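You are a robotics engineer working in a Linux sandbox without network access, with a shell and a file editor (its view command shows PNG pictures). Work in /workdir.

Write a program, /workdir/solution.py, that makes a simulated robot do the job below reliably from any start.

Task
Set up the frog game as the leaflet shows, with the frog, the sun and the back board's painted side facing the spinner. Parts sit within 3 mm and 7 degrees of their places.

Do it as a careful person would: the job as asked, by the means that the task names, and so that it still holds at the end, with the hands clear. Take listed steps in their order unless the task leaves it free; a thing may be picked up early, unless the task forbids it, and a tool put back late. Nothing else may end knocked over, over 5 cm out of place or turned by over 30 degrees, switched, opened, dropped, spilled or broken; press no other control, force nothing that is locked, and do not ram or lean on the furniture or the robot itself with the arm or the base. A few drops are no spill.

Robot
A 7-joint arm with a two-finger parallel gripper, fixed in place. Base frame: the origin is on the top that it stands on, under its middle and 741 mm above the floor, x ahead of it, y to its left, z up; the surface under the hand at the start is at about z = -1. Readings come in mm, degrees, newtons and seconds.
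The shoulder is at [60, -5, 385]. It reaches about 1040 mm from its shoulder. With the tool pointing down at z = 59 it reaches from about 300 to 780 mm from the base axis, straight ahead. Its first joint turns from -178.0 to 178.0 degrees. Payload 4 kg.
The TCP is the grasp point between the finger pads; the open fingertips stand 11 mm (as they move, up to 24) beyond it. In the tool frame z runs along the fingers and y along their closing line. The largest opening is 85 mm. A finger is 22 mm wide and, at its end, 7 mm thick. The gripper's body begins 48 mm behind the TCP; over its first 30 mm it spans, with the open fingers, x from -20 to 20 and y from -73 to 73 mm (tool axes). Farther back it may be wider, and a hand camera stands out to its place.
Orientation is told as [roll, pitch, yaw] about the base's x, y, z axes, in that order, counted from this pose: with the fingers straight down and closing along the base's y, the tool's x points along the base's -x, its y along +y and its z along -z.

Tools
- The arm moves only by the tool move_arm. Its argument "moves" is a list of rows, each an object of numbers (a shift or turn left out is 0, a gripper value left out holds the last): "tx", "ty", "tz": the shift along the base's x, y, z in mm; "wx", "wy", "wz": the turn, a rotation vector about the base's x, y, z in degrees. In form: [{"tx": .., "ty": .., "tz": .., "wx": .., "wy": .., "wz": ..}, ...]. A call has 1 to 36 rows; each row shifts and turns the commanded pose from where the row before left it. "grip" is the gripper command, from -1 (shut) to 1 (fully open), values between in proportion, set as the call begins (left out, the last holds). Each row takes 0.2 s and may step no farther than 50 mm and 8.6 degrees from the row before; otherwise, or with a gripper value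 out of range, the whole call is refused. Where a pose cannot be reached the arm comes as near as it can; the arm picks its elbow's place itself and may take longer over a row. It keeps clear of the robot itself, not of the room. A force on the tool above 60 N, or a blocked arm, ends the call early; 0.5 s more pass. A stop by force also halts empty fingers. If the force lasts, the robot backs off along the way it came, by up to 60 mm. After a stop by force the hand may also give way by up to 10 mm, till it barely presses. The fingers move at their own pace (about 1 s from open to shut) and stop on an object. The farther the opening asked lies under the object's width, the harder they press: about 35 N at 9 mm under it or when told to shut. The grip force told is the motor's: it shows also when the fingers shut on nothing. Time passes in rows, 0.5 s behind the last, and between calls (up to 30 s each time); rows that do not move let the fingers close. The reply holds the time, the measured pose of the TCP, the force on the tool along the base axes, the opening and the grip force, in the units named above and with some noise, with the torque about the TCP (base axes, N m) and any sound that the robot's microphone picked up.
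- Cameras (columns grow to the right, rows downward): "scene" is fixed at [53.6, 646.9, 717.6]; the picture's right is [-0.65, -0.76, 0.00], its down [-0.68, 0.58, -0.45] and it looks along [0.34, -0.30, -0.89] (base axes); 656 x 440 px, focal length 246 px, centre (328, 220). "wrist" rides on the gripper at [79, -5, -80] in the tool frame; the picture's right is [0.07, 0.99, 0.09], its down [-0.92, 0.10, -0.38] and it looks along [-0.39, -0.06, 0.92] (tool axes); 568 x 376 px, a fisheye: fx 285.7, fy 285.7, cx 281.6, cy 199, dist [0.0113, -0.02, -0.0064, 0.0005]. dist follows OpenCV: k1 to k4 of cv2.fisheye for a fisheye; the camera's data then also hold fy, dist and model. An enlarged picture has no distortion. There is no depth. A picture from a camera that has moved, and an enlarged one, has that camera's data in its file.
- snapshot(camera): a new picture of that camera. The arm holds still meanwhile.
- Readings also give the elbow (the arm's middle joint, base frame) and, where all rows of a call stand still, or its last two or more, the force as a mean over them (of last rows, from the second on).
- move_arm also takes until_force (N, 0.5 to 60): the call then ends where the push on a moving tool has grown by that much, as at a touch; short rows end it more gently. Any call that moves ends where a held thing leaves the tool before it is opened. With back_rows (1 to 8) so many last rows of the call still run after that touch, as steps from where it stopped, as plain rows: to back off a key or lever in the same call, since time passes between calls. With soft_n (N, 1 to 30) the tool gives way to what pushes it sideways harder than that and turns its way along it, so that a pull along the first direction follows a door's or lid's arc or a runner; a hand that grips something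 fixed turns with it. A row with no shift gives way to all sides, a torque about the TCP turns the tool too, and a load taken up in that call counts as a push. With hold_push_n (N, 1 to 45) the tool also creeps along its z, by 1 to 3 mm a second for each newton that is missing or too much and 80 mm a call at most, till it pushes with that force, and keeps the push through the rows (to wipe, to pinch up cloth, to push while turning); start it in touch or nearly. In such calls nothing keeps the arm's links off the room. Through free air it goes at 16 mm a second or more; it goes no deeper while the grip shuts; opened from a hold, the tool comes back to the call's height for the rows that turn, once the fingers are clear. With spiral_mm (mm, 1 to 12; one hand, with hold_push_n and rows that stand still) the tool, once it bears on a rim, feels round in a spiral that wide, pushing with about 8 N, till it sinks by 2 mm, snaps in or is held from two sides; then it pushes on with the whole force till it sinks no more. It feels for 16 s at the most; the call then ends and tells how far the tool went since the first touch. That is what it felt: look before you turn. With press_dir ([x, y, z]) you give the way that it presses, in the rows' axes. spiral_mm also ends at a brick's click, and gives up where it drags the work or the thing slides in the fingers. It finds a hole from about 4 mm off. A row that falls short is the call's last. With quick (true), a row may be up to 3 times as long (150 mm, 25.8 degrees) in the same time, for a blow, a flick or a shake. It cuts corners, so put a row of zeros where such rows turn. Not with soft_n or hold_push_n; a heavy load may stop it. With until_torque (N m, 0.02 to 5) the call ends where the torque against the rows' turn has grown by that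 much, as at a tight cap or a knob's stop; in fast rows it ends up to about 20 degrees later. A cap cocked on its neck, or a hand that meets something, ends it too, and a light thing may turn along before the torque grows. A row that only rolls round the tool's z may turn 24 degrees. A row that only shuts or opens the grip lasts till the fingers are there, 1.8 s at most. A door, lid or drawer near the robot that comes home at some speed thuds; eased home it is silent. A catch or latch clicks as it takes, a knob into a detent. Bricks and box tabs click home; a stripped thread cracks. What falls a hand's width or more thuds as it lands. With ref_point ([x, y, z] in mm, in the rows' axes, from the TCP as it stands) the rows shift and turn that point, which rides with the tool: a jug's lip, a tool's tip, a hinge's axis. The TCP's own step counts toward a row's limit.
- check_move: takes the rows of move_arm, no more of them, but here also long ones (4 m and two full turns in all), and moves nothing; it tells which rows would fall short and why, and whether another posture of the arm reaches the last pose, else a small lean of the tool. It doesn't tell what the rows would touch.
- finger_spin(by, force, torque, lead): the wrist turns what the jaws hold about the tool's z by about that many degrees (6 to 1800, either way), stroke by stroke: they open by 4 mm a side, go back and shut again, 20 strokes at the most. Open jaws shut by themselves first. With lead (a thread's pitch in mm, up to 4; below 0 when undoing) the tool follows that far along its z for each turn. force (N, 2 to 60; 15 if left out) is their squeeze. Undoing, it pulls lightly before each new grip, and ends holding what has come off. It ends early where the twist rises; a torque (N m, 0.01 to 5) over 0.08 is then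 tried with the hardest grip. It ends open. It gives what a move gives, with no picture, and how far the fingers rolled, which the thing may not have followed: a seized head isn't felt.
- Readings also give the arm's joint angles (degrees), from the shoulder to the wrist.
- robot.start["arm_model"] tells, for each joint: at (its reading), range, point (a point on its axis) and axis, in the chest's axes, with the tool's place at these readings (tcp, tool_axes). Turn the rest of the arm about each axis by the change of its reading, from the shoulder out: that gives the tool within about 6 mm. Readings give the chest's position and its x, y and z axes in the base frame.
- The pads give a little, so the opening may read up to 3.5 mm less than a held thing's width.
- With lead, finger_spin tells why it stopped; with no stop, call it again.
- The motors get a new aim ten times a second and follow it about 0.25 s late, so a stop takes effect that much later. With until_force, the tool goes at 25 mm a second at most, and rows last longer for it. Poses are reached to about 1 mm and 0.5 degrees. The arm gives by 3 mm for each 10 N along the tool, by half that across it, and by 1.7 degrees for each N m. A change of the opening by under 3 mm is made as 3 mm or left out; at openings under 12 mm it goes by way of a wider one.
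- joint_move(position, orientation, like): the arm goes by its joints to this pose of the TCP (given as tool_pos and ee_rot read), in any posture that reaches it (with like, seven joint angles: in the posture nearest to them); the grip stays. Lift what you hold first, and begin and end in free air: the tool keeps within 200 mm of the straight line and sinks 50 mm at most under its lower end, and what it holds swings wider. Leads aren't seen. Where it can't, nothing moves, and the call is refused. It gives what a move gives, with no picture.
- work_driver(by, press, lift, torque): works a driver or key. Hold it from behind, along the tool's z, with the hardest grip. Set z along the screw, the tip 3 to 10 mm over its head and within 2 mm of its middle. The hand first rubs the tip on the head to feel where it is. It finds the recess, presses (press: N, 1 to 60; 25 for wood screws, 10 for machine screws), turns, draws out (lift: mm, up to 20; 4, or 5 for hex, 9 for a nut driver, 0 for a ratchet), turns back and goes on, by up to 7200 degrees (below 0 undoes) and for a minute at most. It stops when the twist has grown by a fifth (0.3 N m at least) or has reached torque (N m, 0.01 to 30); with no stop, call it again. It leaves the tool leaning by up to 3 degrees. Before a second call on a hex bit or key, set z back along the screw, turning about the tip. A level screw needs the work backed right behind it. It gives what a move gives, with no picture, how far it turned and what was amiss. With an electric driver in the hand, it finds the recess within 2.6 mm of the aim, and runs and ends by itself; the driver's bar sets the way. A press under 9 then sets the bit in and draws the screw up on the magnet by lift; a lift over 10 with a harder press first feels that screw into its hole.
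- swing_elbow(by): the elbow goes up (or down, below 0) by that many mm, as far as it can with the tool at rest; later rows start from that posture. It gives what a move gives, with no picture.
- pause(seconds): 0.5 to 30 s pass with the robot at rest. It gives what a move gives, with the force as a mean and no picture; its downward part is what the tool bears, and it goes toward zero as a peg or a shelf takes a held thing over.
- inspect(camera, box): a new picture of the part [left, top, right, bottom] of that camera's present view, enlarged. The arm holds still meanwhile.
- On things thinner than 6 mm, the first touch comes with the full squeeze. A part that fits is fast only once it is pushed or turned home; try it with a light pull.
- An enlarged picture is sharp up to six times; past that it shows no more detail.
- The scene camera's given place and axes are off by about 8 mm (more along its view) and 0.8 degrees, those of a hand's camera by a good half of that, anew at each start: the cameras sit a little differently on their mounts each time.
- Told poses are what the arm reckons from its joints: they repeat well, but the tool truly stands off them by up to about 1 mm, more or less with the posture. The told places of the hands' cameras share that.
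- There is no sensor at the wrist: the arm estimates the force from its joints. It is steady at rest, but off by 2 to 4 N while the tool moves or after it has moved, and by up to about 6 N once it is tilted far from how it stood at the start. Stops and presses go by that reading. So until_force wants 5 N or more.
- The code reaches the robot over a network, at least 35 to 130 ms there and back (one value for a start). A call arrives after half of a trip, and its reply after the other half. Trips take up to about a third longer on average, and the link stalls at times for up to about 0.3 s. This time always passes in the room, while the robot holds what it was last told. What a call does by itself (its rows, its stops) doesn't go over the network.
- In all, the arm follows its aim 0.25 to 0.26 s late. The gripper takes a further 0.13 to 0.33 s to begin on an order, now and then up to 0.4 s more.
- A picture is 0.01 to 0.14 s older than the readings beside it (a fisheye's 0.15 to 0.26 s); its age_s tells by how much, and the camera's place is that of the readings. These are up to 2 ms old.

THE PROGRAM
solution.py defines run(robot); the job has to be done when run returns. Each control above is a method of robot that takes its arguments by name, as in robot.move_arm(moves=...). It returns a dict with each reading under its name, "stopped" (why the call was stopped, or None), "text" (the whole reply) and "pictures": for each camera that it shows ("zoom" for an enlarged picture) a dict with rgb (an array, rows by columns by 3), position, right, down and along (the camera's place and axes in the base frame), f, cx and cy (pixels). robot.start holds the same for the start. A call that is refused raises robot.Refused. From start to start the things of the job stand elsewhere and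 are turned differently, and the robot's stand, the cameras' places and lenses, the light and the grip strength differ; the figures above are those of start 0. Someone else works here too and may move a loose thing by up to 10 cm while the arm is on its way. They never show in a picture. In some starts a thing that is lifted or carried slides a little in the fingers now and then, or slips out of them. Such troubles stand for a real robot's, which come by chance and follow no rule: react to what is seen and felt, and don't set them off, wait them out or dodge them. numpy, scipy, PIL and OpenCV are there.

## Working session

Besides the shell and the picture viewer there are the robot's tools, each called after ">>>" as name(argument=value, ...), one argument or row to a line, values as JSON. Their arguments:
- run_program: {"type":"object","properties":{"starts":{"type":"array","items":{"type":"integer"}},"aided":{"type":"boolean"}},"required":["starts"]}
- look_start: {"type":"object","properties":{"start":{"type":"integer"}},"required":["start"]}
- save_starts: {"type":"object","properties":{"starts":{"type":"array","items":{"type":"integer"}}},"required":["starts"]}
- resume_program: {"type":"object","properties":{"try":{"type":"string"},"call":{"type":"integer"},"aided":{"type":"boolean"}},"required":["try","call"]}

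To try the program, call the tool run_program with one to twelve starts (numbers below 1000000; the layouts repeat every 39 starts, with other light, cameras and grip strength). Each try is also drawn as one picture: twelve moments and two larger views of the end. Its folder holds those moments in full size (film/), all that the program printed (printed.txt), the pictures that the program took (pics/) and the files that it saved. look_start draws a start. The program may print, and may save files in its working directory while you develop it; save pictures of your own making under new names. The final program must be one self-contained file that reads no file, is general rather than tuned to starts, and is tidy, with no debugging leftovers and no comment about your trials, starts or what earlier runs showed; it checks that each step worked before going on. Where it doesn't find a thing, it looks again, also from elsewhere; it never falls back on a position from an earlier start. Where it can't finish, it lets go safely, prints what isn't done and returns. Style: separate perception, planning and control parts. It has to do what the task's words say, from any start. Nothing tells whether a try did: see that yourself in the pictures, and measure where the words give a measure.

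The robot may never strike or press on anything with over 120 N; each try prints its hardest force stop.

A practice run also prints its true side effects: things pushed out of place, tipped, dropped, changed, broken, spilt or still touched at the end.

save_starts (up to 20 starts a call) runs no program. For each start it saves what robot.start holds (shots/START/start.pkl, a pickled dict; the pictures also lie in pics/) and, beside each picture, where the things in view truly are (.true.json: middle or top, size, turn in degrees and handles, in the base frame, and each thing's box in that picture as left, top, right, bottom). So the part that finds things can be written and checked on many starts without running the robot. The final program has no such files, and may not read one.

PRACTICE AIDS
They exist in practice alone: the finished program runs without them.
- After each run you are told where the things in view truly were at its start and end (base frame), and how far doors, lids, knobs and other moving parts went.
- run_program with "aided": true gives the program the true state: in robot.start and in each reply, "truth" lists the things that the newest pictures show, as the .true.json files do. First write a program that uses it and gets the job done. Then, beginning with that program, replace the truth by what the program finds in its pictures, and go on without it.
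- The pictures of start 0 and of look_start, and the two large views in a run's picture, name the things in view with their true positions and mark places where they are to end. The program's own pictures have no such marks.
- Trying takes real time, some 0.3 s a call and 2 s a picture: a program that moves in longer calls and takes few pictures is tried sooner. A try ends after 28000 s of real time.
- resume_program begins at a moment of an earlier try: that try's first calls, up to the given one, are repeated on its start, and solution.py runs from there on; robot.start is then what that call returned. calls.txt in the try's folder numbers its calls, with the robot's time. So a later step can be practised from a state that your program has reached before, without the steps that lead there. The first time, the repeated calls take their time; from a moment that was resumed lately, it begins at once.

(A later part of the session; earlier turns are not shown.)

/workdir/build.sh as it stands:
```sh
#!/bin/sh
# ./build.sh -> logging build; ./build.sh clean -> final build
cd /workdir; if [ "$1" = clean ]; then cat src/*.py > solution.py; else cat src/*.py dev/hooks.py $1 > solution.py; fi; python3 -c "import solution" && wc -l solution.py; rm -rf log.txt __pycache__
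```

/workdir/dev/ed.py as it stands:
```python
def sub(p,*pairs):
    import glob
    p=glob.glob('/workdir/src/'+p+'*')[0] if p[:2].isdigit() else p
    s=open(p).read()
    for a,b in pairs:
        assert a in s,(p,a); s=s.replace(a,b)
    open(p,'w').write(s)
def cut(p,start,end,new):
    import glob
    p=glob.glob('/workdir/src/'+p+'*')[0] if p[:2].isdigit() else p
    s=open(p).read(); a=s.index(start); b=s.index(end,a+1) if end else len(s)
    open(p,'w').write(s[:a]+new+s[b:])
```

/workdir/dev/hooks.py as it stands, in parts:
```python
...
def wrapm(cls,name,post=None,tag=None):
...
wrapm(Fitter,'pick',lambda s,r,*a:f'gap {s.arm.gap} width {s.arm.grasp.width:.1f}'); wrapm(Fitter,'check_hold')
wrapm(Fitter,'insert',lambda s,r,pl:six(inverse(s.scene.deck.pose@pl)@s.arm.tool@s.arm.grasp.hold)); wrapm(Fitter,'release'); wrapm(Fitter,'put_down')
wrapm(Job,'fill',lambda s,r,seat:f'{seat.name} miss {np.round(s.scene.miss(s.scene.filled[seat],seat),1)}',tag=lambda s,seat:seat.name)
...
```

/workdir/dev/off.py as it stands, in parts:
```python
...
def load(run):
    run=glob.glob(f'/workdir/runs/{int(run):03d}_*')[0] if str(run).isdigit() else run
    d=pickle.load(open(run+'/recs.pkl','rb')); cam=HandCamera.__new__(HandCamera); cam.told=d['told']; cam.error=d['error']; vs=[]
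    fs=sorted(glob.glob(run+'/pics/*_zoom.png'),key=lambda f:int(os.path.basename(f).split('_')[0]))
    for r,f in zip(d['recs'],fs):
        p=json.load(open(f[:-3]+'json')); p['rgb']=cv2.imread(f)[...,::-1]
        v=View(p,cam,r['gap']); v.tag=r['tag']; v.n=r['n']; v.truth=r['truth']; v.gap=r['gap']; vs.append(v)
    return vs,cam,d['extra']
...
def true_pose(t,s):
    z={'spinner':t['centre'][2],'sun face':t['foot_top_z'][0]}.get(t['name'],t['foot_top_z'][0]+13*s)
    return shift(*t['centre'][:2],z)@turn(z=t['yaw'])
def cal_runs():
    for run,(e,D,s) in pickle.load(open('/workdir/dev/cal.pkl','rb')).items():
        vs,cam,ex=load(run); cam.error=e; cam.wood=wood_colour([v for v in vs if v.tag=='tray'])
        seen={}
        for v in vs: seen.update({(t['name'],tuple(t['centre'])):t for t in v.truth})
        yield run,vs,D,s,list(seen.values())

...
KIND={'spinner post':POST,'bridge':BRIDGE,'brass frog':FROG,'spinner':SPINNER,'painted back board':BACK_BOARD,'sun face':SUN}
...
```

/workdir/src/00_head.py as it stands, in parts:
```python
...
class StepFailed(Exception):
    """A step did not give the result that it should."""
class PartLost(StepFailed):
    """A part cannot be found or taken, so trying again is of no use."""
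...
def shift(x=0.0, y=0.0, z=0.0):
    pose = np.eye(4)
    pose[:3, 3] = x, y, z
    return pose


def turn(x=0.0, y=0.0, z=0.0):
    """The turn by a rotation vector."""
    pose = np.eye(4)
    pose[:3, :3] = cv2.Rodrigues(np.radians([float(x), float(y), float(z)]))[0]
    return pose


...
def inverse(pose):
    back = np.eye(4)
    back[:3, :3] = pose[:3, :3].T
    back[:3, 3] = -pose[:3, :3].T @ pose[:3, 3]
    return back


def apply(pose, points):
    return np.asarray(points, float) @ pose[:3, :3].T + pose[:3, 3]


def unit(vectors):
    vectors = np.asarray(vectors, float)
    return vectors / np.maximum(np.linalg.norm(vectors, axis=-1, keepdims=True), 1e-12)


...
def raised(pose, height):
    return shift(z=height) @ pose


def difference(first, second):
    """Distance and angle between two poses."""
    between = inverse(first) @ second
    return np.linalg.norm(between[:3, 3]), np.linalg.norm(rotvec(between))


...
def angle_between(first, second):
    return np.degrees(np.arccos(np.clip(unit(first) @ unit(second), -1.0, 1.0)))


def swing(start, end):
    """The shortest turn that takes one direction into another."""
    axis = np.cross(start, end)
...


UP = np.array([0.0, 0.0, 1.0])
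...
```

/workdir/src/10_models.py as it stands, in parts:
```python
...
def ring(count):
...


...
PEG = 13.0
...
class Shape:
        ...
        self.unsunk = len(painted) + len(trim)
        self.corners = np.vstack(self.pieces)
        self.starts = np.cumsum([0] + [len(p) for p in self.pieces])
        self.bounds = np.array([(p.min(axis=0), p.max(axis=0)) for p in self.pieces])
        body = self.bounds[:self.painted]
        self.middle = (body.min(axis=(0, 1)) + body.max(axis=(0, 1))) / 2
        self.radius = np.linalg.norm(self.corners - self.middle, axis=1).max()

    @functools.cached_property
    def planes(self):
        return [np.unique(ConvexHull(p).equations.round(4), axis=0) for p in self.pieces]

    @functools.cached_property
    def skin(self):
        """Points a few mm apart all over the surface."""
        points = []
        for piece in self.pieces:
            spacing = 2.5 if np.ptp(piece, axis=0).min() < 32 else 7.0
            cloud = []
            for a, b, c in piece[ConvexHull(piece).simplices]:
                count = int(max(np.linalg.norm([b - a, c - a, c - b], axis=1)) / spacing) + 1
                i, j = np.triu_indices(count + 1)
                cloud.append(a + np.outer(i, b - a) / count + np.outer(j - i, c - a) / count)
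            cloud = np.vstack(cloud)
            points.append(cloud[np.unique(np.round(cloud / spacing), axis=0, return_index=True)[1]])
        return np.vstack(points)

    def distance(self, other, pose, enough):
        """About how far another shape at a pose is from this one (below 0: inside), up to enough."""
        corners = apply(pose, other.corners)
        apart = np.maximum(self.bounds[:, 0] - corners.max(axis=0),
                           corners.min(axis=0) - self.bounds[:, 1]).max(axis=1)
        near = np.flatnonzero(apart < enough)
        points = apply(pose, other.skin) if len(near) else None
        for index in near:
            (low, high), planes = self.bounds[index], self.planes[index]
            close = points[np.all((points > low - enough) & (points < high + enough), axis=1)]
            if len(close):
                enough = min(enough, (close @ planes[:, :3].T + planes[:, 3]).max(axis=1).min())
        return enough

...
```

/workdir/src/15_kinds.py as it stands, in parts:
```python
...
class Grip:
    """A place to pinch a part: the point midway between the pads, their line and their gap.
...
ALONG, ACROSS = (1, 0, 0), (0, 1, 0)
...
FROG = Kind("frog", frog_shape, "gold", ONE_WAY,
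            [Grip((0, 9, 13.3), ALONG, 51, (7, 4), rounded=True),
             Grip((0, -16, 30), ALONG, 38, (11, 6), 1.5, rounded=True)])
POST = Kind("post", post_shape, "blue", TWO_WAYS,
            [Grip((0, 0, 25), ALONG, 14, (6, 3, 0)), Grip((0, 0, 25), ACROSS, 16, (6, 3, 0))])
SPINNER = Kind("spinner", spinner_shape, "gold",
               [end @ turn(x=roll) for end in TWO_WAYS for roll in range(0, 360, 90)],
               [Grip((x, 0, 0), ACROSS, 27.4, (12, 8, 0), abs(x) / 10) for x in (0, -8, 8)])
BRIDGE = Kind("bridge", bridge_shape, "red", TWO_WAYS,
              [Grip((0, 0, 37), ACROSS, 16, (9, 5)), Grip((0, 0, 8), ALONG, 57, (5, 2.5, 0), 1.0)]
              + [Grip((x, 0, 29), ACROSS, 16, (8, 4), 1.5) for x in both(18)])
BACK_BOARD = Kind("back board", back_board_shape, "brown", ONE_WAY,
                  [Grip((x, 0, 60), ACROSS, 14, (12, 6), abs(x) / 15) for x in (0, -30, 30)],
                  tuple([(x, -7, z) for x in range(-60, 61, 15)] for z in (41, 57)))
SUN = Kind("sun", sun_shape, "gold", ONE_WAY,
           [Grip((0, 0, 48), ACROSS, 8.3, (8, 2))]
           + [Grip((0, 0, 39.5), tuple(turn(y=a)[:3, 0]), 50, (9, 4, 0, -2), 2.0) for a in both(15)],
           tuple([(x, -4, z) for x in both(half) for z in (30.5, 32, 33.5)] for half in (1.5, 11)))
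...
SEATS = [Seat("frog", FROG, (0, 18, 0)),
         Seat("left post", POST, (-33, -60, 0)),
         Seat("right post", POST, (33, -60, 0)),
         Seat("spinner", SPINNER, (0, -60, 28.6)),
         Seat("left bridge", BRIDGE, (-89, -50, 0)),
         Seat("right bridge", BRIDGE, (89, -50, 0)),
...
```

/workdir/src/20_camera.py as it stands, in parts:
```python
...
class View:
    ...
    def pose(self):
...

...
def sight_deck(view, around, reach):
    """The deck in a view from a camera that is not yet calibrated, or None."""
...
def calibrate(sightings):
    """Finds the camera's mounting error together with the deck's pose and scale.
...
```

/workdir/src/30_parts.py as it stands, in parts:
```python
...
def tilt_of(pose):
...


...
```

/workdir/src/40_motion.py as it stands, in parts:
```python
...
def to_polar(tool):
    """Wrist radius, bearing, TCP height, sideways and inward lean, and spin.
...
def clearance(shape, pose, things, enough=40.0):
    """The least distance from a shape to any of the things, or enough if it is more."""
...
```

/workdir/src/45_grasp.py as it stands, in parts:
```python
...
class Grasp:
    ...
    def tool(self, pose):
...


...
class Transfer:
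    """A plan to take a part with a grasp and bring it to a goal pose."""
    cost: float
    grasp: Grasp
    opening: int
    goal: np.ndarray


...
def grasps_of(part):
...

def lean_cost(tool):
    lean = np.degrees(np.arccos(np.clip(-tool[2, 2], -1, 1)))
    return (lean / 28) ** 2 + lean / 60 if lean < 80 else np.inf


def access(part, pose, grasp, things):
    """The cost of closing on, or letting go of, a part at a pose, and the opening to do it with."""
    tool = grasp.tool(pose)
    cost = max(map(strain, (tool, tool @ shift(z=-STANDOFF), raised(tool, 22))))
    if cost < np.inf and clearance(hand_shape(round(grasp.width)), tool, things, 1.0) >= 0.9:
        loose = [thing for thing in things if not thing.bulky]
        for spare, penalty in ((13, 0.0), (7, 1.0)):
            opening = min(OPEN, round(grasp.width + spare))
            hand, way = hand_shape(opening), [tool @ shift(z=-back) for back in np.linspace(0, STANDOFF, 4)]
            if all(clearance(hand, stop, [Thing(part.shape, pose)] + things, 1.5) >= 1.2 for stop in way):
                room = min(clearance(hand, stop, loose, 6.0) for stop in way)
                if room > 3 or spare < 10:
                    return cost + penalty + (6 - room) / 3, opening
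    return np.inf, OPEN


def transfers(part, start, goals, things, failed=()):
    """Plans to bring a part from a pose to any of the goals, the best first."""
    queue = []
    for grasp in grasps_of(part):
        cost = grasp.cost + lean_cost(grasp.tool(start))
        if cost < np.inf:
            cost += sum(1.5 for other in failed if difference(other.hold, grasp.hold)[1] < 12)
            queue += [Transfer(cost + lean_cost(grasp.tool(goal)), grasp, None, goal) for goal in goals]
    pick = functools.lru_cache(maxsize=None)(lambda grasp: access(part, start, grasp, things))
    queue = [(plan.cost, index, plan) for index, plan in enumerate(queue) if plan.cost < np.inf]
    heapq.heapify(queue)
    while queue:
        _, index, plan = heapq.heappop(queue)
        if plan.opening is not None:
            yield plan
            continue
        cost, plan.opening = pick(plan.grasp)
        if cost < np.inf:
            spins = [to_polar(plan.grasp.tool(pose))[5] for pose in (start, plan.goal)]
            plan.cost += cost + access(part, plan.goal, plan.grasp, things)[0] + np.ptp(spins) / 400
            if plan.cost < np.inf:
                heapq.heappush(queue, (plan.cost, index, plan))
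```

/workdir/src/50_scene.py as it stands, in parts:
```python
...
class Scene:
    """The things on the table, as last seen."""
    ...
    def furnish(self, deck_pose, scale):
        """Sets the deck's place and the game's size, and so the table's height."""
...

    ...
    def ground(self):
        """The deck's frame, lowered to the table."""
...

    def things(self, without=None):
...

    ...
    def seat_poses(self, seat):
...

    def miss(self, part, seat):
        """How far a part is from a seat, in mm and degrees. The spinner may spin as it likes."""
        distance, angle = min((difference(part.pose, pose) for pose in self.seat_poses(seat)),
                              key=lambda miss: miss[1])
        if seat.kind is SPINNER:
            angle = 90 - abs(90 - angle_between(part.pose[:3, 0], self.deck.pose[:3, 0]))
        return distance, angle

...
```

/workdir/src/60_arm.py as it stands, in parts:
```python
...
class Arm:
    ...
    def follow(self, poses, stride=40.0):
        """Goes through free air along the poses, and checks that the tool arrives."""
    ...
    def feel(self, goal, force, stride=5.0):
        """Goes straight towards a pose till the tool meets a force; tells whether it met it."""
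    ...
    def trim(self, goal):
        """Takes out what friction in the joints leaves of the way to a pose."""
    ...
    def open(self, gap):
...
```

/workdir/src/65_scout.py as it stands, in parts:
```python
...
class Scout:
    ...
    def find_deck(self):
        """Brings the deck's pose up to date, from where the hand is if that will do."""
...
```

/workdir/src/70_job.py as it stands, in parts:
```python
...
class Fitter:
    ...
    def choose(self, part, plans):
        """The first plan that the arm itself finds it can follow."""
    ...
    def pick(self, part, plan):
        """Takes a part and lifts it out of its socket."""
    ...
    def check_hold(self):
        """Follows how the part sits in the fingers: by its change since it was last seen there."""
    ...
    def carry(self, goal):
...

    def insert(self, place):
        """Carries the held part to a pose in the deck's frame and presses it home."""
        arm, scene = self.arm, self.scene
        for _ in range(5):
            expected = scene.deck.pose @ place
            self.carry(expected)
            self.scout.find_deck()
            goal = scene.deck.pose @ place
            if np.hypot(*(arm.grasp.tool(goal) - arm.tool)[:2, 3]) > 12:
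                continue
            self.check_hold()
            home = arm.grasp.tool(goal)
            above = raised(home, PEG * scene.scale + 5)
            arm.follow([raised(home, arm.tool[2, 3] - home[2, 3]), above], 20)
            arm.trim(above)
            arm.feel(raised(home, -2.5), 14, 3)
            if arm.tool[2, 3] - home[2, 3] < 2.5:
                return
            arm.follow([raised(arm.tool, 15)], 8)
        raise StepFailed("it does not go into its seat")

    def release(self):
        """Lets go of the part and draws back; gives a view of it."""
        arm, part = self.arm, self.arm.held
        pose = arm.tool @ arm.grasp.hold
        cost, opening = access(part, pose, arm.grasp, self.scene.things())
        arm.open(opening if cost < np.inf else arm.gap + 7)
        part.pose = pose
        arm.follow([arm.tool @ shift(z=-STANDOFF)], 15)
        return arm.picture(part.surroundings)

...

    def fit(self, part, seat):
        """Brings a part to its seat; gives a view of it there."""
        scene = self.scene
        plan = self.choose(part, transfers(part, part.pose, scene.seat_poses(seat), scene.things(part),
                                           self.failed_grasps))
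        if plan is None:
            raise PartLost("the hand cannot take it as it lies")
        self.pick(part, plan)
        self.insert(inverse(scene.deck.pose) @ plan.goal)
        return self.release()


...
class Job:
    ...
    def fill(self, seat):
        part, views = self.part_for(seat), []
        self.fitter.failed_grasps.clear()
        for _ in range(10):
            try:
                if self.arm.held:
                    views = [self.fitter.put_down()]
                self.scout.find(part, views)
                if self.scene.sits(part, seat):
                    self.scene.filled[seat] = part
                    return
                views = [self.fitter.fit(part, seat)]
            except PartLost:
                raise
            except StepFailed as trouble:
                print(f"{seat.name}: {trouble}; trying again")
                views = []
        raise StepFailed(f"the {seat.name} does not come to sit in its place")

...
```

```bash
cd /workdir/dev && wc -l ../src/*.py hooks.py | tr '\n' ';' ; echo; cat > t2.py <<'E'
from off import *
for run,vs,D,s,tr in list(cal_runs())[:4]:
    cam=vs[0].camera; e0=cam.error; cam.error=np.eye(4); t=time.time()
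    o=sight_deck(vs[0],vs[0].tool[:3,3]*[1,1,0]+UP*50,600)
    S=[sight_deck(v,D[:3,3]*[1,1,0]+[15,10,50],320) for v in vs if v.tag in('deck','leaflet')]
    e,D2,s2,fit=calibrate([q for q in S if q][::-1])
    print(run[-7:],o and np.round(difference(o.pose,D)),[q is not None for q in S],np.round(difference(e,e0),2),np.round(difference(D,D2),2),round(s2-s,4),round(fit.support,3),round(time.time()-t,1))
E
python3 t2.py
cat >> off.py <<'E'
def layout(n):
    o={}
    for f in glob.glob(f'/workdir/shots/{n}/**/*.true.json',recursive=True):
        d=json.load(open(f)); d=d if isinstance(d,list) else d.get('things',d)
        for t in d: o[(t['name'],tuple(t['centre']))]=t
    T=list(o.values()); by=lambda n:[t for t in T if t['name']==n]
    d=by('frog game deck')[0]; s=d['size'][0]/260; sc=Scene(); sc.furnish(shift(*d['centre'][:2],d['foot_top_z'][0]+55*s)@turn(z=d['yaw']),s); z=sc.ground[2,3]
    for t in by('frog game leaflet'): sc.leaflet.pose=shift(*t['centre'][:2],z)@turn(z=t['yaw'])@shift(y=-97)
    for side,nm in((-1,'frog board'),(1,'spinner board')):
        for t in by(nm): sc.trays[side].pose=shift(*t['centre'][:2],z)@turn(z=t['yaw'])
    for t in T:
        if t['name'] in KIND:
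            p=[p for p in sc.parts if p.kind is KIND[t['name']] and p.pose is None][0]; p.pose=true_pose(t,s)
            if t['foot_top_z'][0]>z+1: p.pose[2,3]=z+16*s+(13.6*s if p.kind is SPINNER else 0)
    return sc
E
cat > t9.py <<'E'
from off import *
for n in (map(int,sys.argv[1:]) if sys.argv[1:] else range(39)):
    sc=layout(n); line=f'{n:2d}'; t=time.time()
    for seat in SEATS:
        free=[p for p in sc.parts if p.kind is seat.kind and p not in sc.filled.values()]
        p=min(free,key=lambda p:np.inf if p.pose is None else sc.miss(p,seat)[0])
        if p.pose is None: line+=' |  unseen   '
        else:
            pl=next(transfers(p,p.pose,sc.seat_poses(seat),sc.things(p)),None)
            line+=' |   NONE    ' if pl is None else f' |{pl.cost:4.1f} g{p.kind.grips.index(pl.grasp.grip)} {180-tilt_of(pl.grasp.tool(p.pose)):2.0f}'+('t' if pl.opening<pl.grasp.width+10 else ' ')
        p.pose=sc.seat_poses(seat)[0]; sc.filled[seat]=p
    print(line,f'{time.time()-t:.0f}s',flush=True)
E
timeout 500 python3 t9.py
```

```text
  110 ../src/00_head.py;  275 ../src/10_models.py;   86 ../src/15_kinds.py;  259 ../src/20_camera.py;  313 ../src/30_parts.py;  147 ../src/40_motion.py;  124 ../src/45_grasp.py;   66 ../src/50_scene.py;  124 ../src/60_arm.py;  171 ../src/65_scout.py;  192 ../src/70_job.py;   78 hooks.py; 1945 total;
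 0 | 0.3 g0  0  | 0.1 g0  0  | 1.3 g0 15  |   NONE     | 0.2 g0  0  | 1.3 g0  8  | 0.8 g0  8  | 0.4 g0  0  2s
 1 | 0.7 g0  0  | 0.1 g0  0  | 2.6 g1 22  | 0.6 g0  0  | 0.2 g0  0  | 2.1 g0 15  | 0.7 g0  8  | 0.4 g0  0  1s
 2 | 0.2 g0  0  | 0.4 g1  0  | 0.2 g0  0  | 3.3 g2  0  | 0.2 g0  0  | 0.2 g0  0  | 0.6 g0  0  | 0.4 g0  0  1s
 3 | 0.2 g0  0  | 0.0 g0  0  |  unseen    | 2.0 g0  8  | 0.2 g0  0  | 3.7 g1  8  | 0.8 g0  0  | 0.4 g0  0  1s
 4 | 0.4 g0  0  | 0.2 g1  0  | 0.4 g0  8  | 1.7 g0  8  | 0.2 g0  0  | 0.1 g0  0  | 0.3 g0  0  | 0.4 g0  0  1s
 5 | 0.2 g0  0  | 0.2 g0  0  | 1.3 g0 15  | 0.2 g0  0  | 0.2 g0  0  | 3.9 g1  8  | 1.2 g0  8  | 0.4 g0  0  1s
 6 | 0.3 g0  0  | 0.2 g0  0  | 2.0 g0 15  | 1.5 g2  0  | 0.2 g0  0  | 4.1 g1  8  | 0.6 g0  0  | 0.0 g0  0  1s
 7 | 0.3 g0  0  | 0.1 g0  0  | 1.3 g1  8  | 1.1 g0 15  | 0.2 g0  0  | 0.2 g0  0  | 0.3 g0  0  | 0.4 g0  0  1s
 8 | 0.2 g0  0  | 0.1 g0  0  | 1.5 g0 15  | 2.2 g0 15  | 0.2 g0  0  | 1.1 g0  8  | 0.4 g0  0  | 0.4 g0  0  1s
 9 | 0.2 g0  0  | 0.0 g0  0  | 0.5 g1  8  | 4.3 g0 30  | 0.2 g0  0  | 0.2 g0  0  | 0.7 g0  8  | 0.3 g0  0  1s
10 | 0.3 g0  0  | 1.5 g1 15  | 0.2 g0  0  | 0.3 g0  0  | 0.2 g0  0  | 4.2 g1  8  | 0.8 g0  8  | 0.4 g0  0  1s
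11 | 0.6 g0  8  | 0.1 g0  0  | 3.4 g1 30  | 0.0 g0  0  | 0.2 g0  0  | 4.7 g1  8  | 0.9 g0  0  | 0.4 g0  0  1s
12 | 0.3 g0  0  | 0.9 g0  8  | 0.0 g1  0  |   NONE     | 0.2 g0  0  | 0.2 g0  0  | 1.4 g0 15  | 0.4 g0  0  1s
13 | 0.7 g0  8  | 0.0 g0  0  | 2.6 g1 22  | 5.1 g2 22t | 0.2 g0  0  | 5.5 g1 15  | 0.8 g0  8  | 0.4 g0  0  1s
14 | 0.2 g0  0  | 0.1 g0  0  | 1.8 g1 15  |   NONE     | 0.2 g0  0  | 0.2 g0  0  | 0.4 g0  0  | 0.1 g0  0  2s
15 | 0.3 g0  0  | 0.2 g0  0  | 1.6 g1 15  | 3.5 g0  0t | 0.2 g0  0  | 4.2 g1  8  | 0.3 g0  0  | 0.4 g0  0  2s
16 | 0.3 g0  0  | 0.1 g0  0  | 0.4 g1  8  | 3.6 g0 22  | 0.2 g0  0  | 0.2 g0  0  | 0.7 g0  8  | 0.4 g0  0  1s
17 | 0.3 g0  0  | 0.2 g0  0  | 1.9 g1 15  | 0.9 g0  0  | 0.2 g0  0  | 3.8 g1  8  | 0.7 g0  8  | 0.4 g0  0  1s
18 | 0.3 g0  0  | 0.6 g1  0  | 0.0 g1  0  |   NONE     | 0.2 g0  0  | 0.2 g0  0  | 1.3 g0  8  | 0.3 g0  0  2s
19 | 0.7 g0  0  | 0.3 g1  0  | 0.1 g0  0  | 4.3 g0 30  | 0.2 g0  0  | 0.1 g0  0  | 0.7 g0  8  | 0.4 g0  0  1s
20 | 0.2 g0  0  | 0.1 g0  0  | 1.3 g1  8  | 3.7 g1  8  | 0.2 g0  0  | 0.2 g0  0  | 0.4 g0  0  | 0.4 g0  0  1s
21 | 0.6 g0  8  | 0.2 g1  0  | 2.2 g1 22  | 5.3 g2  8t | 0.2 g0  0  | 4.1 g1 15  | 1.2 g0  8  | 0.0 g0  0  1s
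22 | 0.4 g0  0  | 0.1 g1  0  | 2.2 g1 15  | 0.6 g0  0  | 0.2 g0  0  | 4.1 g1  8  | 0.8 g0  0  | 0.4 g0  0  1s
23 | 0.3 g0  0  | 0.2 g1  0  | 0.4 g1  8  | 3.3 g0 22  | 0.2 g0  0  | 0.2 g0  0  | 0.7 g0  8  | 0.4 g0  0  1s
24 | 0.3 g0  0  | 0.2 g1  0  | 2.1 g1 15  | 2.1 g0  8  | 0.2 g0  0  | 4.7 g1  8  | 0.3 g0  0  | 0.4 g0  0  1s
25 | 0.2 g0  0  | 0.4 g0  0  | 0.4 g0  8  | 2.6 g0 22  | 0.2 g0  0  | 0.2 g0  0  | 0.7 g0  8  | 0.4 g0  0  1s
26 | 0.3 g0  0  | 0.4 g0  0  | 0.4 g1  8  | 1.7 g0 15  | 0.2 g0  0  | 0.2 g0  0  | 0.8 g0  8  | 0.0 g0  0  1s
27 | 0.3 g0  0  | 0.2 g0  0  | 0.0 g0  0  |   NONE     | 0.2 g0  0  | 0.2 g0  0  | 0.7 g0  8  | 0.3 g0  0  1s
28 | 0.6 g0  0  | 0.2 g0  0  | 2.8 g0 22  | 0.1 g0  0  | 0.2 g0  0  | 4.4 g1  8  | 0.9 g0  8  | 0.4 g0  0  1s
29 | 0.3 g0  0  | 0.8 g1  8  | 0.0 g0  0  | 2.4 g0 22  | 0.2 g0  0  | 0.1 g0  0  | 1.4 g0 15  | 0.3 g0  0  1s
30 | 0.5 g0  0  | 0.1 g0  0  | 0.6 g1  8  | 4.4 g2 22  | 0.2 g0  0  | 0.1 g0  0  | 0.4 g0  0  | 0.4 g0  0  1s
31 | 0.3 g0  0  | 0.1 g1  0  | 0.0 g0  0  |   NONE     | 0.2 g0  0  | 0.2 g0  0  | 0.3 g0  0  | 0.4 g0  0  1s
32 | 0.4 g0  0  | 0.1 g0  0  | 0.4 g0  8  | 4.6 g0 15t | 0.2 g0  0  | 0.1 g0  0  | 0.3 g0  0  | 0.4 g0  0  1s
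33 | 0.5 g0  0  | 0.2 g1  0  | 0.6 g0  8  |   NONE     | 0.2 g0  0  | 0.1 g0  0  | 0.7 g0  8  | 0.4 g0  0  1s
34 | 0.3 g0  0  | 0.2 g0  0  | 1.7 g0 15  | 0.2 g0  0  | 0.2 g0  0  | 1.6 g0 15  | 0.3 g0  0  | 0.4 g0  0  1s
35 | 0.3 g0  0  | 0.0 g1  0  | 0.4 g0  8  | 2.1 g0 22  | 0.2 g0  0  | 0.2 g0  0  | 0.7 g0  8  | 0.4 g0  0  1s
36 | 0.3 g0  0  | 0.2 g0  0  | 1.8 g1 15  | 1.0 g0  8  | 0.2 g0  0  | 0.6 g0  8  | 0.4 g0  0  | 0.4 g0  0  1s
37 | 0.2 g0  0  | 0.1 g0  0  | 1.7 g1 15  | 0.7 g0  0  | 0.2 g0  0  | 0.2 g0  0  | 0.6 g0  0  | 0.4 g0  0  1s
38 | 0.3 g0  0  | 1.1 g1  8  | 0.7 g1  8  | 1.8 g0 15  | 0.2 g0  0  | 0.6 g0  8  | 1.4 g0 15  | 0.4 g0  0  1sTraceback (most recent call last):
  File "/workdir/dev/t2.py", line 4, in <module>
    o=sight_deck(vs[0],vs[0].tool[:3,3]*[1,1,0]+UP*50,600)
  File "/workdir/src/20_camera.py", line 231, in sight_deck
    pose, scale = spot_deck(view, around, reach, np.arange(0.82, 1.2, 0.06))
                  ~~~~~~~~~^^^^^^^^^^^^^^^^^^^^^^^^^^^^^^^^^^^^^^^^^^^^^^^^^
  File "/workdir/src/20_camera.py", line 206, in spot_deck
    _, score, _, corner = cv2.minMaxLoc(cv2.matchTemplate(top, template / scale ** 2, cv2.TM_CCORR))
                                        ~~~~~~~~~~~~~~~~~^^^^^^^^^^^^^^^^^^^^^^^^^^^^^^^^^^^^^^^^^^
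cv2.error: OpenCV(4.12.0) /io/opencv/modules/imgproc/src/templmatch.cpp:1168: error: (-215:Assertion failed) (depth == CV_8U || depth == CV_32F) && type == _templ.type() && _img.dims() <= 2 in function 'matchTemplate'
```

```bash
cd /workdir/dev && python3 - <<'E'
from ed import *
sub('20',("template / scale ** 2,","template / float(scale) ** 2,"))
sub('15',("abs(x) / 10) for x in (0, -8, 8)])","abs(x) / 10) for x in (0, -8, 8)]\n               + [Grip((0, 0, 9.5), ALONG, 47, (5, 3), 0.5)])"))
sub('10',('''    def distance(self''','''    @functools.cached_property
    def rests(self):
        """The poses in which the shape lies firmly on a level top at the origin."""
        centre = np.average(self.bounds.mean(axis=1), axis=0,
                            weights=[ConvexHull(piece).volume for piece in self.pieces])
        downs = []
        facets = ConvexHull(self.corners - centre).equations
        for down in facets[np.argsort(-facets[:, 3]), :3]:
            tipped = unit(apply(swing(UP, down), np.c_[ring(12) * 0.3, np.ones(12)]))
            heights = ((self.corners - centre) @ np.vstack([down, tipped]).T).max(axis=0)
            if heights.argmin() == 0 and all(angle_between(down, other) > 20 for other in downs):
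                downs.append(down)
        poses = [swing(down, -UP) @ shift(*-self.middle) for down in downs]
        return [raised(pose, -apply(pose, self.corners)[:, 2].min()) for pose in poses]

    def distance(self'''))
sub('45',('''    """A plan to take a part with a grasp and bring it to a goal pose."""
    cost: float
    grasp: Grasp
    opening: int
''','''    """A plan to take a part with a grasp and bring it from a start pose to a goal pose."""
    cost: float
    grasp: Grasp
    opening: int
    start: np.ndarray
'''))
cut('45','def lean_cost','def access','''def lean_costs(grasps, poses):
    """For each grasp and pose of the part, the cost of the tool's lean."""
    downward = -np.array([grasp.hold[2, :3] for grasp in grasps]) @ np.array(poses)[:, 2, :3].T
    lean = np.degrees(np.arccos(np.clip(downward, -1, 1)))
    return np.where(lean < 80, (lean / 28) ** 2 + lean / 60, np.inf)


''')
cut('45','def transfers',None,'''def transfers(part, starts, goals, things, failed=()):
    """Plans to bring a part from any of the start poses to any of the goals, the best first."""
    grasps, poses = grasps_of(part), starts + goals
    costs = np.array([grasp.cost + sum(1.5 for other in failed if difference(other.hold, grasp.hold)[1] < 12)
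                      for grasp in grasps])
    costs = costs[:, None, None] + lean_costs(grasps, starts)[..., None] + lean_costs(grasps, goals)[:, None]
    reach = functools.lru_cache(maxsize=None)(lambda g, p: access(part, poses[p], grasps[g], things))
    ready = []
    for index in np.argsort(costs, axis=None)[:np.isfinite(costs).sum()]:
        g, start, goal = np.unravel_index(index, costs.shape)
        cost = costs[g, start, goal]
        while ready and ready[0][0] <= cost:
            yield heapq.heappop(ready)[2]
        ends = [start, len(starts) + goal][::1 if len(starts) <= len(goals) else -1]
        if all(reach(g, end)[0] < np.inf for end in ends):
            cost += sum(reach(g, end)[0] for end in ends)
            cost += np.ptp([to_polar(grasps[g].tool(poses[end]))[5] for end in ends]) / 400
            plan = Transfer(cost, grasps[g], reach(g, start)[1], starts[start], goals[goal])
            heapq.heappush(ready, (cost, index, plan))
    yield from (plan for *_, plan in sorted(ready))


def detours(part, goals, spots, things, failed=()):
    """Plans to lay a part on a free spot so that it can go on to a goal, or else more upright."""
    rests = sorted(part.shape.rests, key=tilt_of)
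    stopovers = []
    for rest in rests[:1] if part.kind is SPINNER else rests:
        poses = [spot @ turn(z=yaw) @ rest for spot in spots for yaw in range(0, 360, 30)]
        poses = [pose for pose in poses if clearance(part.shape, raised(pose, 12), things, 11) > 10]
        if poses and next(transfers(part, [part.pose], poses, things), None):
            stopovers.append(poses)
    for poses in stopovers:
        onward = itertools.islice(transfers(part, poses, goals, things), 12)
        useful = list({id(plan.start): plan.start for plan in onward}.values())
        if useful:
            yield from itertools.islice(transfers(part, [part.pose], useful, things, failed), 8)
    for poses in stopovers:
        yield from itertools.islice(transfers(part, [part.pose], poses, things, failed), 8)


''')
sub('50',('''    def miss(''','''    def free_spots(self):
        """Frames on the table in front of the deck where a part may be laid down."""
        return [self.ground @ shift(x, -210) for x in (0, -130, 130)]

    def miss('''))
cut('70','    def insert(','    def release','''    def lower(self, goal, force):
        """Lowers the held part to a pose till it meets a force; tells how far above it that is."""
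        arm = self.arm
        self.check_hold()
        home = arm.grasp.tool(goal)
        above = raised(home, PEG * self.scene.scale + 5)
        arm.follow([raised(home, arm.tool[2, 3] - home[2, 3]), above], 20)
        arm.trim(above)
        arm.feel(raised(home, -5), force, 3)
        return arm.tool[2, 3] - home[2, 3]

    def insert(self, place):
        """Carries the held part to a pose in the deck's frame and presses it home."""
        arm, scene = self.arm, self.scene
        for _ in range(5):
            expected = scene.deck.pose @ place
            self.carry(expected)
            self.scout.find_deck()
            goal = scene.deck.pose @ place
            if np.hypot(*(arm.grasp.tool(goal) - arm.tool)[:2, 3]) < 25:
                if self.lower(goal, 14) < 2.5:
                    return
                arm.follow([raised(arm.tool, 15)], 8)
        raise StepFailed("it does not go into its seat")

''')
cut('70','    def fit(','# =====','''    def advance(self, part, seat):
        """Brings a part to its seat, or first to where it can be taken better; gives a view of it."""
        scene = self.scene
        goals, things = scene.seat_poses(seat), scene.things(part)
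        plan = self.choose(part, transfers(part, [part.pose], goals, things, self.failed_grasps))
        if plan:
            self.pick(part, plan)
            self.insert(inverse(scene.deck.pose) @ plan.goal)
            return self.release()
        plan = self.choose(part, detours(part, goals, scene.free_spots(), things, self.failed_grasps))
        if plan:
            self.pick(part, plan)
            self.carry(plan.goal)
            self.lower(plan.goal, 7)
            return self.release()
        raise PartLost(f"the hand cannot take the {part.kind.name} as it lies")


''')
sub('70',("self.fitter.fit(part, seat)","self.fitter.advance(part, seat)"))
sub('t9.py',("transfers(p,p.pose,","transfers(p,[p.pose],"),("            line+=' |   NONE","            if pl is None: line+=' D'; pl=next(detours(p,sc.seat_poses(seat),sc.free_spots(),sc.things(p)),None)\n            line+=' |   NONE"))
sub('hooks.py',("wrapm(Fitter,'release');","wrapm(Fitter,'lower',lambda s,r,*a:round(r,1)); wrapm(Fitter,'release');"))
E
python3 t2.py; python3 t9.py 0 12 14 18 27 31 33; python3 -c "
from off import *
for k in (FROG,POST,SPINNER,BRIDGE,BACK_BOARD,SUN): print(k.name,[r[2,:3].round(2).tolist() for r in k.make(1).rests])"; ../build.sh
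```

```text
_start4 [6. 1.] [True, True, True, True, True, True, True] [0.38 0.04] [0.1 0. ] -0.0005 0.993 4.9
_start0 None [True, True, True, True, True, True, True] [1.68 0.18] [0.2  0.07] -0.005 0.994 4.9
start11 [20.  2.] [True, True, True, True, True, True, True] [1.21 0.07] [0.11 0.04] -0.0035 0.997 4.9
start12 [7. 0.] [True, True, True, True, True, True, True] [1.18 0.06] [0.08 0.01] -0.0038 0.997 4.9
 0 | 0.3 g0  0  | 0.1 g0  0  | 1.3 g0 15  D | 2.1 g3 15  | 0.2 g0  0  | 1.3 g0  8  | 0.8 g0  8  | 0.4 g0  0  3s
12 | 0.3 g0  0  | 0.9 g0  8  | 0.0 g1  0  D | 3.9 g3 30  | 0.2 g0  0  | 0.2 g0  0  | 1.4 g0 15  | 0.4 g0  0  2s
14 | 0.2 g0  0  | 0.1 g0  0  | 1.8 g1 15  D | 0.6 g3  0  | 0.2 g0  0  | 0.2 g0  0  | 0.4 g0  0  | 0.1 g0  0  2s
18 | 0.3 g0  0  | 0.6 g1  0  | 0.0 g1  0  D | 2.9 g3 22  | 0.2 g0  0  | 0.2 g0  0  | 1.3 g0  8  | 0.3 g0  0  3s
27 | 0.3 g0  0  | 0.2 g0  0  | 0.0 g0  0  D | 2.5 g3 15  | 0.2 g0  0  | 0.2 g0  0  | 0.7 g0  8  | 0.3 g0  0  2s
31 | 0.3 g0  0  | 0.1 g1  0  | 0.0 g0  0  D | 0.6 g3  0  | 0.2 g0  0  | 0.2 g0  0  | 0.3 g0  0  | 0.4 g0  0  2s
33 | 0.5 g0  0  | 0.2 g1  0  | 0.6 g0  8  D | 1.3 g3  0  | 0.2 g0  0  | 0.1 g0  0  | 0.7 g0  8  | 0.4 g0  0  2s
frog [[0.0, -0.64, -0.77], [-0.98, 0.11, -0.17], [0.98, 0.11, -0.17], [-0.9, -0.18, -0.4], [0.9, -0.18, -0.4], [0.0, -0.4, 0.92], [0.0, 0.4, 0.92]]
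post [[1.0, 0.0, 0.0], [-1.0, 0.0, 0.0], [0.0, -1.0, 0.0], [0.0, 1.0, 0.0], [0.71, 0.71, 0.0], [0.71, -0.71, 0.0], [-0.71, -0.71, 0.0], [-0.71, 0.71, 0.0], [0.0, -0.0, -1.0]]
spinner [[0.0, -0.0, -1.0], [0.0, 0.0, 1.0], [0.0, 1.0, 0.0], [0.0, -1.0, 0.0]]
bridge [[0.0, 1.0, 0.0], [0.0, -1.0, 0.0], [0.2, 0.0, -0.98], [-0.2, 0.0, -0.98]]
back board [[0.0, 1.0, 0.0], [0.0, -1.0, 0.0]]
sun [[0.0, -1.0, -0.06], [0.0, 1.0, -0.06], [0.95, 0.0, 0.31], [-0.95, 0.0, 0.31], [0.0, 0.0, 1.0]]
1994 solution.py
```

```bash
cd /workdir/dev && python3 - <<'E'
from ed import *
sub('10',("np.c_[ring(12) * 0.3, np.ones(12)]","np.c_[ring(72) * 0.3, np.ones(72)]"))
sub('45',("rests = sorted(part.shape.rests, key=tilt_of)","rests = sorted((rest for rest in part.shape.rests if tilt_of(rest) < 110), key=tilt_of)"))
E
../build.sh
```

```text
1994 solution.py
```

>>> run_program(
  starts=[4,0,11],
  aided=true,
)

```text
start 4: the program ran to its end; ended at 688 s after 538 calls; force stops 0; side effects: none; picture: runs/013_start4/film.png
truly, at the start (base frame, mm): frog game deck middle [510.0, -37.0, 21.0], turned -139.0 degrees; spinner post middle [783.0, 103.0, 22.0], turned 37.0 degrees; spinner post middle [336.0, -156.0, 22.0], turned 123.0 degrees; spinner middle [297.0, -81.0, 23.0], turned 38.0 degrees; bridge middle [705.0, 199.0, 23.0], turned 127.0 degrees; bridge middle [636.0, 148.0, 23.0], turned -53.0 degrees; brass frog middle [715.0, 58.0, 27.0], turned 127.0 degrees; painted back board middle [247.0, -212.0, 46.0], turned -57.0 degrees; sun face middle [360.0, -201.0, 41.0], turned 46.0 degrees; frog game leaflet middle [610.0, -261.0, 127.0], turned -142.0 degrees; spinner board middle [295.0, -181.0, 8.0], turned -147.0 degrees
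truly, at the end (base frame, mm): frog game deck middle [510.0, -37.0, 21.0], turned -139.0 degrees; spinner post middle [449.0, -15.0, 59.0], turned 41.0 degrees; spinner post middle [497.0, 27.0, 59.0], turned -141.0 degrees; spinner middle [473.0, 6.0, 74.0], turned 41.0 degrees; bridge middle [415.0, -56.0, 60.0], turned 41.0 degrees; bridge middle [544.0, 54.0, 60.0], turned -139.0 degrees; brass frog middle [522.0, -50.0, 64.0], turned -138.0 degrees; painted back board middle [247.0, -212.0, 46.0], turned -57.0 degrees; sun face middle [360.0, -201.0, 41.0], turned 46.0 degrees; spinner board middle [295.0, -181.0, 8.0], turned -147.0 degrees
truly, parts that move: bread bin lid turns from 0 (shut) to 78 (open) degrees: -0 at the start, -0 to -0 on the way, -0 at the end
left post: it does not go into its seat; trying again
right post: it does not go into its seat; trying again
Stopped: the hand cannot take the back board as it lies.
Not done: back board, sun.

start 0: the program ran to its end; ended at 51 s after 37 calls; force stops 0; side effects: none; picture: runs/013_start0/film.png
truly, at the start (base frame, mm): frog game deck middle [294.0, 418.0, 28.0], turned -87.0 degrees; spinner post middle [319.0, 732.0, 29.0], turned -8.0 degrees; spinner post middle [285.0, 215.0, 29.0], turned -166.0 degrees; spinner middle [250.0, 135.0, 31.0], turned -173.0 degrees; bridge middle [181.0, 720.0, 30.0], turned -178.0 degrees; bridge middle [185.0, 625.0, 30.0], turned 2.0 degrees; brass frog middle [318.0, 641.0, 34.0], turned -178.0 degrees; painted back board middle [293.0, 98.0, 56.0], turned 3.0 degrees; sun face middle [357.0, 177.0, 50.0], turned 80.0 degrees; frog game leaflet middle [535.0, 406.0, 131.0], turned -91.0 degrees; spinner board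 middle [289.0, 161.0, 14.0], turned -87.0 degrees
truly, at the end (base frame, mm): frog game deck middle [294.0, 418.0, 28.0], turned -87.0 degrees; spinner post middle [319.0, 732.0, 29.0], turned -8.0 degrees; spinner post middle [285.0, 215.0, 29.0], turned -166.0 degrees; spinner middle [250.0, 135.0, 31.0], turned -173.0 degrees; bridge middle [181.0, 720.0, 30.0], turned -178.0 degrees; bridge middle [185.0, 625.0, 30.0], turned 2.0 degrees; brass frog middle [318.0, 641.0, 34.0], turned -178.0 degrees; painted back board middle [293.0, 98.0, 56.0], turned 3.0 degrees; sun face middle [357.0, 177.0, 50.0], turned 80.0 degrees; frog game leaflet middle [535.0, 406.0, 131.0], turned -91.0 degrees
Stopped: it found no way there; nothing moved.
Not done: frog, left post, right post, spinner, left bridge, right bridge, back board, sun.

start 11: the program ran to its end; ended at 616 s after 459 calls; force stops 0; side effects: none; picture: runs/013_start11/film.png
truly, at the start (base frame, mm): frog game deck middle [596.0, 42.0, 19.0], turned -150.0 degrees; spinner post middle [901.0, 233.0, 17.0], turned 14.0 degrees; spinner post middle [398.0, -48.0, 20.0], turned 35.0 degrees; spinner middle [351.0, -15.0, 21.0], turned 13.0 degrees; bridge middle [770.0, 282.0, 21.0], turned 124.0 degrees; bridge middle [701.0, 235.0, 21.0], turned -56.0 degrees; brass frog middle [774.0, 143.0, 25.0], turned 124.0 degrees; painted back board middle [324.0, -119.0, 44.0], turned -46.0 degrees; sun face middle [418.0, -113.0, 39.0], turned 34.0 degrees; frog game leaflet middle [732.0, -152.0, 126.0], turned -147.0 degrees; spinner board middle [364.0, -80.0, 7.0], turned -136.0 degrees; frog board middle [772.0, 204.0, 1.0], turned -146.0 degrees
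truly, at the end (base frame, mm): frog game deck middle [596.0, 42.0, 19.0], turned -150.0 degrees; spinner post middle [542.0, 75.0, 57.0], turned 30.0 degrees; spinner post middle [596.0, 106.0, 57.0], turned 30.0 degrees; spinner middle [569.0, 91.0, 71.0], turned 30.0 degrees; bridge middle [501.0, 41.0, 58.0], turned -150.0 degrees; bridge middle [645.0, 125.0, 58.0], turned -150.0 degrees; brass frog middle [604.0, 28.0, 61.0], turned -150.0 degrees; painted back board middle [635.0, -25.0, 80.0], turned -150.0 degrees; sun face middle [635.0, -25.0, 145.0], turned -151.0 degrees; frog game leaflet middle [732.0, -152.0, 126.0], turned -147.0 degrees; frog board middle [772.0, 204.0, 1.0], turned -146.0 degrees; spinner board middle [364.0, -80.0, 7.0], turned -136.0 degrees
sun: it slipped out of the fingers; trying again
The frog game is set up.
```

```bash
cd /workdir/runs && grep -v "pause\|picture" 013_start0/log.txt | cut -c1-190 | sed 's/F \[[^]]*\]//' | tail -22; echo; grep -n "^[=!]" 013_start4/log.txt | grep -v "fit_deck\|locate [0-9].*up=\|wood" | cut -c1-170 | head -60; grep "check" 013_start4/log.txt | grep -v check_hold | tail -3 | cut -c1-300
```

```text
> measure_deck #4 t=11.1
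= fit_deck 0.0s [-18.3  10.3 -26.3  -0.7  -0.1   1.7] sup=0.99 cov=1.00
  #6 15.4 move_ {'moves': 15} [281.3, 416.0, 363.0] [0.0, 0.4, 110.4]  gap 85.2 0.0 J [  69   24   11   84   -4   73 -127] 
= fit_deck 0.0s [ 1.  -0.  -2.   0.2  0.1  1.6] sup=0.99 cov=1.00
  #10 20.2 move_ {'moves': 12} [307.6, 373.5, 215.2] [-9.7, -20.0, 177.2]  gap 85.2 0.0 J [ 35  37 -11  98 -18  53 -36] 
= fit_deck 0.0s [-0.9 -1.7  0.6 -0.   0.3  1.7] sup=1.00 cov=1.00
  #14 25.2 move_ {'moves': 13} [223.3, 281.5, 350.5] [0.2, 23.7, -119.3]  gap 85.2 0.1 J [ 35  -9 -20 130  -9  35  11] 
= fit_deck 0.0s [ 0.5  1.7 -5.  -0.4  0.2  1.6] sup=1.00 cov=1.00
  #18 29.2 move_ {'moves': 8} [294.0, 407.0, 229.0] [-0.3, -11.8, -119.2]  gap 85.2 0.1 J [ 48  42 -20  83  13  69 -10] 
= fit_deck 0.0s [ 1.6  1.6 -0.4 -0.5  0.1  1.6] sup=0.99 cov=1.00
  #22 34.0 move_ {'moves': 12} [204.3, 453.6, 328.4] [9.9, -19.8, -55.8]  gap 85.2 0.0 J [ 67  36 -31  81  36  83  22] 
  #23 36.1 joint {} [204.4, 453.1, 327.9] [9.7, -19.8, -55.9]  gap 85.2 0.1 J [84 32 -1 82 21 77 34] 
= fit_deck 0.0s [ 0.9 -1.4  1.6 -0.5 -0.1  1.5] sup=1.00 cov=1.00
  #27 40.8 move_ {'moves': 12} [326.4, 419.8, 205.3] [0.0, 0.1, 10.7]  gap 85.2 0.1 J [ 43  40 -23  92  19  52 118] 
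= fit_deck 0.0s [-0.6 -0.2 -2.5 -0.  -0.2  1.6] sup=1.00 cov=1.00
= calibrate 0.3s [ -1.1  -1.  -10.7   0.4  -0.1   0.2] deck [293.9 416.9  57.2   0.    0.  -86.7] s=1.0594 sup=0.993 n=6 [([294.0, 418.0, 28.0], 1.0615384615384615)]
> find_leaflet #29 t=41.9
  #31 47.3 move_ {'moves': 19} [280.8, 270.3, 407.2] [19.9, 30.5, -101.6]  gap 85.2 0.1 J [ 50 -16  -6 130  12  31   8] 
  #35 50.5 move_ {'moves': 7} [266.3, 409.1, 425.1] [31.4, 9.4, -104.6]  gap 85.2 0.1 J [ 64  18 -27  93  42  76 -30] 
  #36 REFUSED joint_move it found no way there; nothing moved
  #37 51.3 move_ {'moves': 1} [266.3, 408.6, 425.4] [31.4, 9.4, -104.6]  gap 85.2 0.0 J [ 64  18 -27  93  42  75 -30] 
END 51.3 cpu 5.34776685

33:= calibrate 0.3s [-4.7 -1.2 -0.  -0.4  0.4  0.2] deck [ 510.1  -36.9   47.4   -0.    -0.  -139.1] s=0.9534 sup=0.997 n=6 [([510.0, -37.0, 21.0], 0.9538461538461539)]
87:= take_stock ['frog', 'post', 'bridge', 'bridge']
94:= take_stock []
104:= relocate 0.6s q=0.92 frog c=[715.2  58.5  27.8] yaw=126.6 tilt=0.0 | err [0.2 0.5 0.8] yaw 127.0 tilt 0
106:= choose cost 0.4 (0, 9, 13.3) (1, 0, 0) gcost 0.0 open 62 pick [650.   5.  38.  -0.   0.  32.] put [470.  -7.  75.   0.   0. 138.]
119:= fit_held 0.0s frog [-1.2 -0.1 -0.5 -0.1 -2.4  0.3] sup=0.83
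121:= pick gap 49.6 width 48.6
131:= fit_held 0.0s frog [ 1.2  0.1 -1.7 -0.5 -2.9 -3.3] sup=0.76
137:= lower 4.4
147:= fit_held 0.0s frog [ 0.3  0.4  2.1  0.6  2.7 -0.7] sup=0.93
153:= lower 0.8
154:= insert [-0.9  0.5  0.8  0.3 -0.1 -0.1]
164:= relocate 0.1s q=0.97 frog c=[521.6 -49.8  64.8] yaw=-137.5 tilt=0.0 | err [-0.4  0.2  0.8] yaw -138.0 tilt 0
165:= fill frog miss [0.7 1.5]
174:= relocate 0.1s q=1.00 post c=[ 335.  -155.7   22.4] yaw=122.6 tilt=0.0 | err [-1.   0.3  0.4] yaw 123.0 tilt 0
176:= choose cost 0.2 (0, 0, 25) (0, 1, 0) gcost 0.0 open 28 pick [316. -30.  53.  -0.  -0. -28.] put [437.   4.  90.   0.  -0.  37.]
190:= fit_held 0.0s post [ 0.1  0.   0.4 -0.1 -6.2  0. ] sup=0.75
192:= pick gap 15.1 width 15.3
202:= fit_held 0.0s post [-0.3  0.   0.9  0.2  7.1 -0. ] sup=0.98
208:= lower 12.0
218:= fit_held 0.0s post [-0.2  0.1  0.3  0.   0.  -0. ] sup=0.98
221:= lower 11.6
231:= fit_held 0.0s post [-0.1 -0.   0.2 -0.  -0.  -0. ] sup=0.98
237:= lower 11.1
247:= fit_held 0.0s post [ 0.  0. -0. -0.  0.  0.] sup=0.99
253:= lower 13.6
263:= fit_held 0.0s post [ 0.4 -0.   2.  -0.1  0.5  0. ] sup=0.99
269:= lower 11.5
271:! insert failed #182: it does not go into its seat
286:= relocate 2.4s q=0.64 post c=[511.9  40.7  48.5] yaw=-45.3 tilt=70.7 | err [-6.1 -6.3 -5.5] yaw -138.0 tilt 90
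292:= relocate 3.5s q=0.59 post c=[509.7  39.8  53.7] yaw=32.2 tilt=87.8 | err [-8.3 -7.2 -0.3] yaw -138.0 tilt 90
298:= relocate 4.9s q=0.53 post c=[509.8  39.6  53.2] yaw=27.9 tilt=85.9 | err [-8.2 -7.4 -0.8] yaw -138.0 tilt 90
304:= relocate 5.8s q=0.54 post c=[510.1  40.4  50.1] yaw=-47.1 tilt=74.9 | err [-7.9 -6.6 -3.9] yaw -138.0 tilt 90
323:= take_stock []
333:= relocate 2.5s q=0.99 post c=[518.8  47.1  54.2] yaw=-137.5 tilt=90.2 | err [0.8 0.1 0.2] yaw -138.0 tilt 90
335:= choose cost 8.5 (0, 0, 25) (0, 1, 0) gcost 1.0 open 28 pick [651.  17.  74. -15.  35.  24.] put [278. -32.  86.  50. -16.  73.]
348:= fit_held 0.0s post [ 0.4 -0.  -0.3 -0.   0.4 -0. ] sup=0.94
350:= pick gap 15.1 width 15.3
360:= fit_held 0.0s post [-0.1  0.   0.1 -0.  -0.1 -0. ] sup=1.00
366:= lower -0.6
367:= insert [ 0.4  0.1 -0.4  0.1 -0.5 -0.2]
377:= relocate 0.1s q=1.00 post c=[496.3  27.7  59.2] yaw=39.3 tilt=0.0 | err [0.3 0.7 0.2] yaw -141.0 tilt 0
378:= fill left post miss [0.7 1.6]
388:= relocate 0.3s q=0.91 post c=[782.6 102.8  22.2] yaw=39.1 tilt=0.0 | err [-0.4 -0.2  0.2] yaw 37.0 tilt 0
390:= choose cost 0.4 (0, 0, 25) (1, 0, 0) gcost 0.0 open 26 pick [709.  11.  53.  -7.  -4. 118.] put [361.   3.  90.  -6.  -5. 128.]
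401:= fit_held 0.0s post [-0.   0.1 -0.5 -0.  -9.4 -0. ] sup=0.81
403:= pick gap 13.3 width 13.3
413:= fit_held 0.0s post [ 0.  -0.   2.8 -0.   9.4 -0. ] sup=1.00
419:= lower 11.8
429:= fit_held 0.0s post [-0.5  0.   0.5  0.   0.4 -0. ] sup=1.00
435:= lower 11.6
445:= fit_held 0.0s post [-0.1  0.   0.1  0.   0.1 -0. ] sup=1.00
451:= lower 11.2
461:= fit_held 0.0s post [ 0.  0. -0.  0.  0. -0.] sup=1.00
464:= lower 11.2
474:= fit_held 0.0s post [-0.1  0.   0.1  0.   0.  -0. ] sup=1.00
480:= lower 11.5
482:! insert failed #322: it does not go into its seat
496:= relocate 2.2s q=0.59 post c=[426.8  10.3  55.4] yaw=-139.6 tilt=100.9 | err [-1.2  0.3  0.4] yaw 40.0 tilt 90
502:= relocate 3.5s q=0.57 post c=[426.   11.3  55.1] yaw=40.1 tilt=90.9 | err [-2.   1.3  0.1] yaw 40.0 tilt 90
  #535 check would fall short: row 6, 7, 8, 9, 10, 11, 12, 13, 14, 15, 16, 17, 18, 19, 20, 21, 22, 23, 24, 25, 26, 27, 28, 29, 30, 31, 32, 33 (row 6: joint 6, 7 at its end (1 is at the shoulder); short by 6.0 mm and 5.0 degrees; another posture of the arm reaches the last pose)
  #536 check would fall short: row 6, 7, 8, 9, 10, 11, 12, 13, 14, 15, 16, 17, 18, 19, 20, 21, 22, 23, 24, 25, 26, 27, 28, 29, 30, 31, 32, 33 (row 6: joint 6, 7 at its end (1 is at the shoulder); short by 7.0 mm and 6.0 degrees; another posture of the arm reaches the last pose)
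  #537 check would fall short: row 6, 7, 8, 9, 10, 11, 12, 13, 14, 15, 16, 17, 18, 19, 20, 21, 22, 23, 24, 25, 26, 27, 28, 29, 30, 31, 32, 33 (row 6: joint 6, 7 at its end (1 is at the shoulder); short by 4.0 mm and 3.0 degrees; another posture of the arm reaches the last pose)
```

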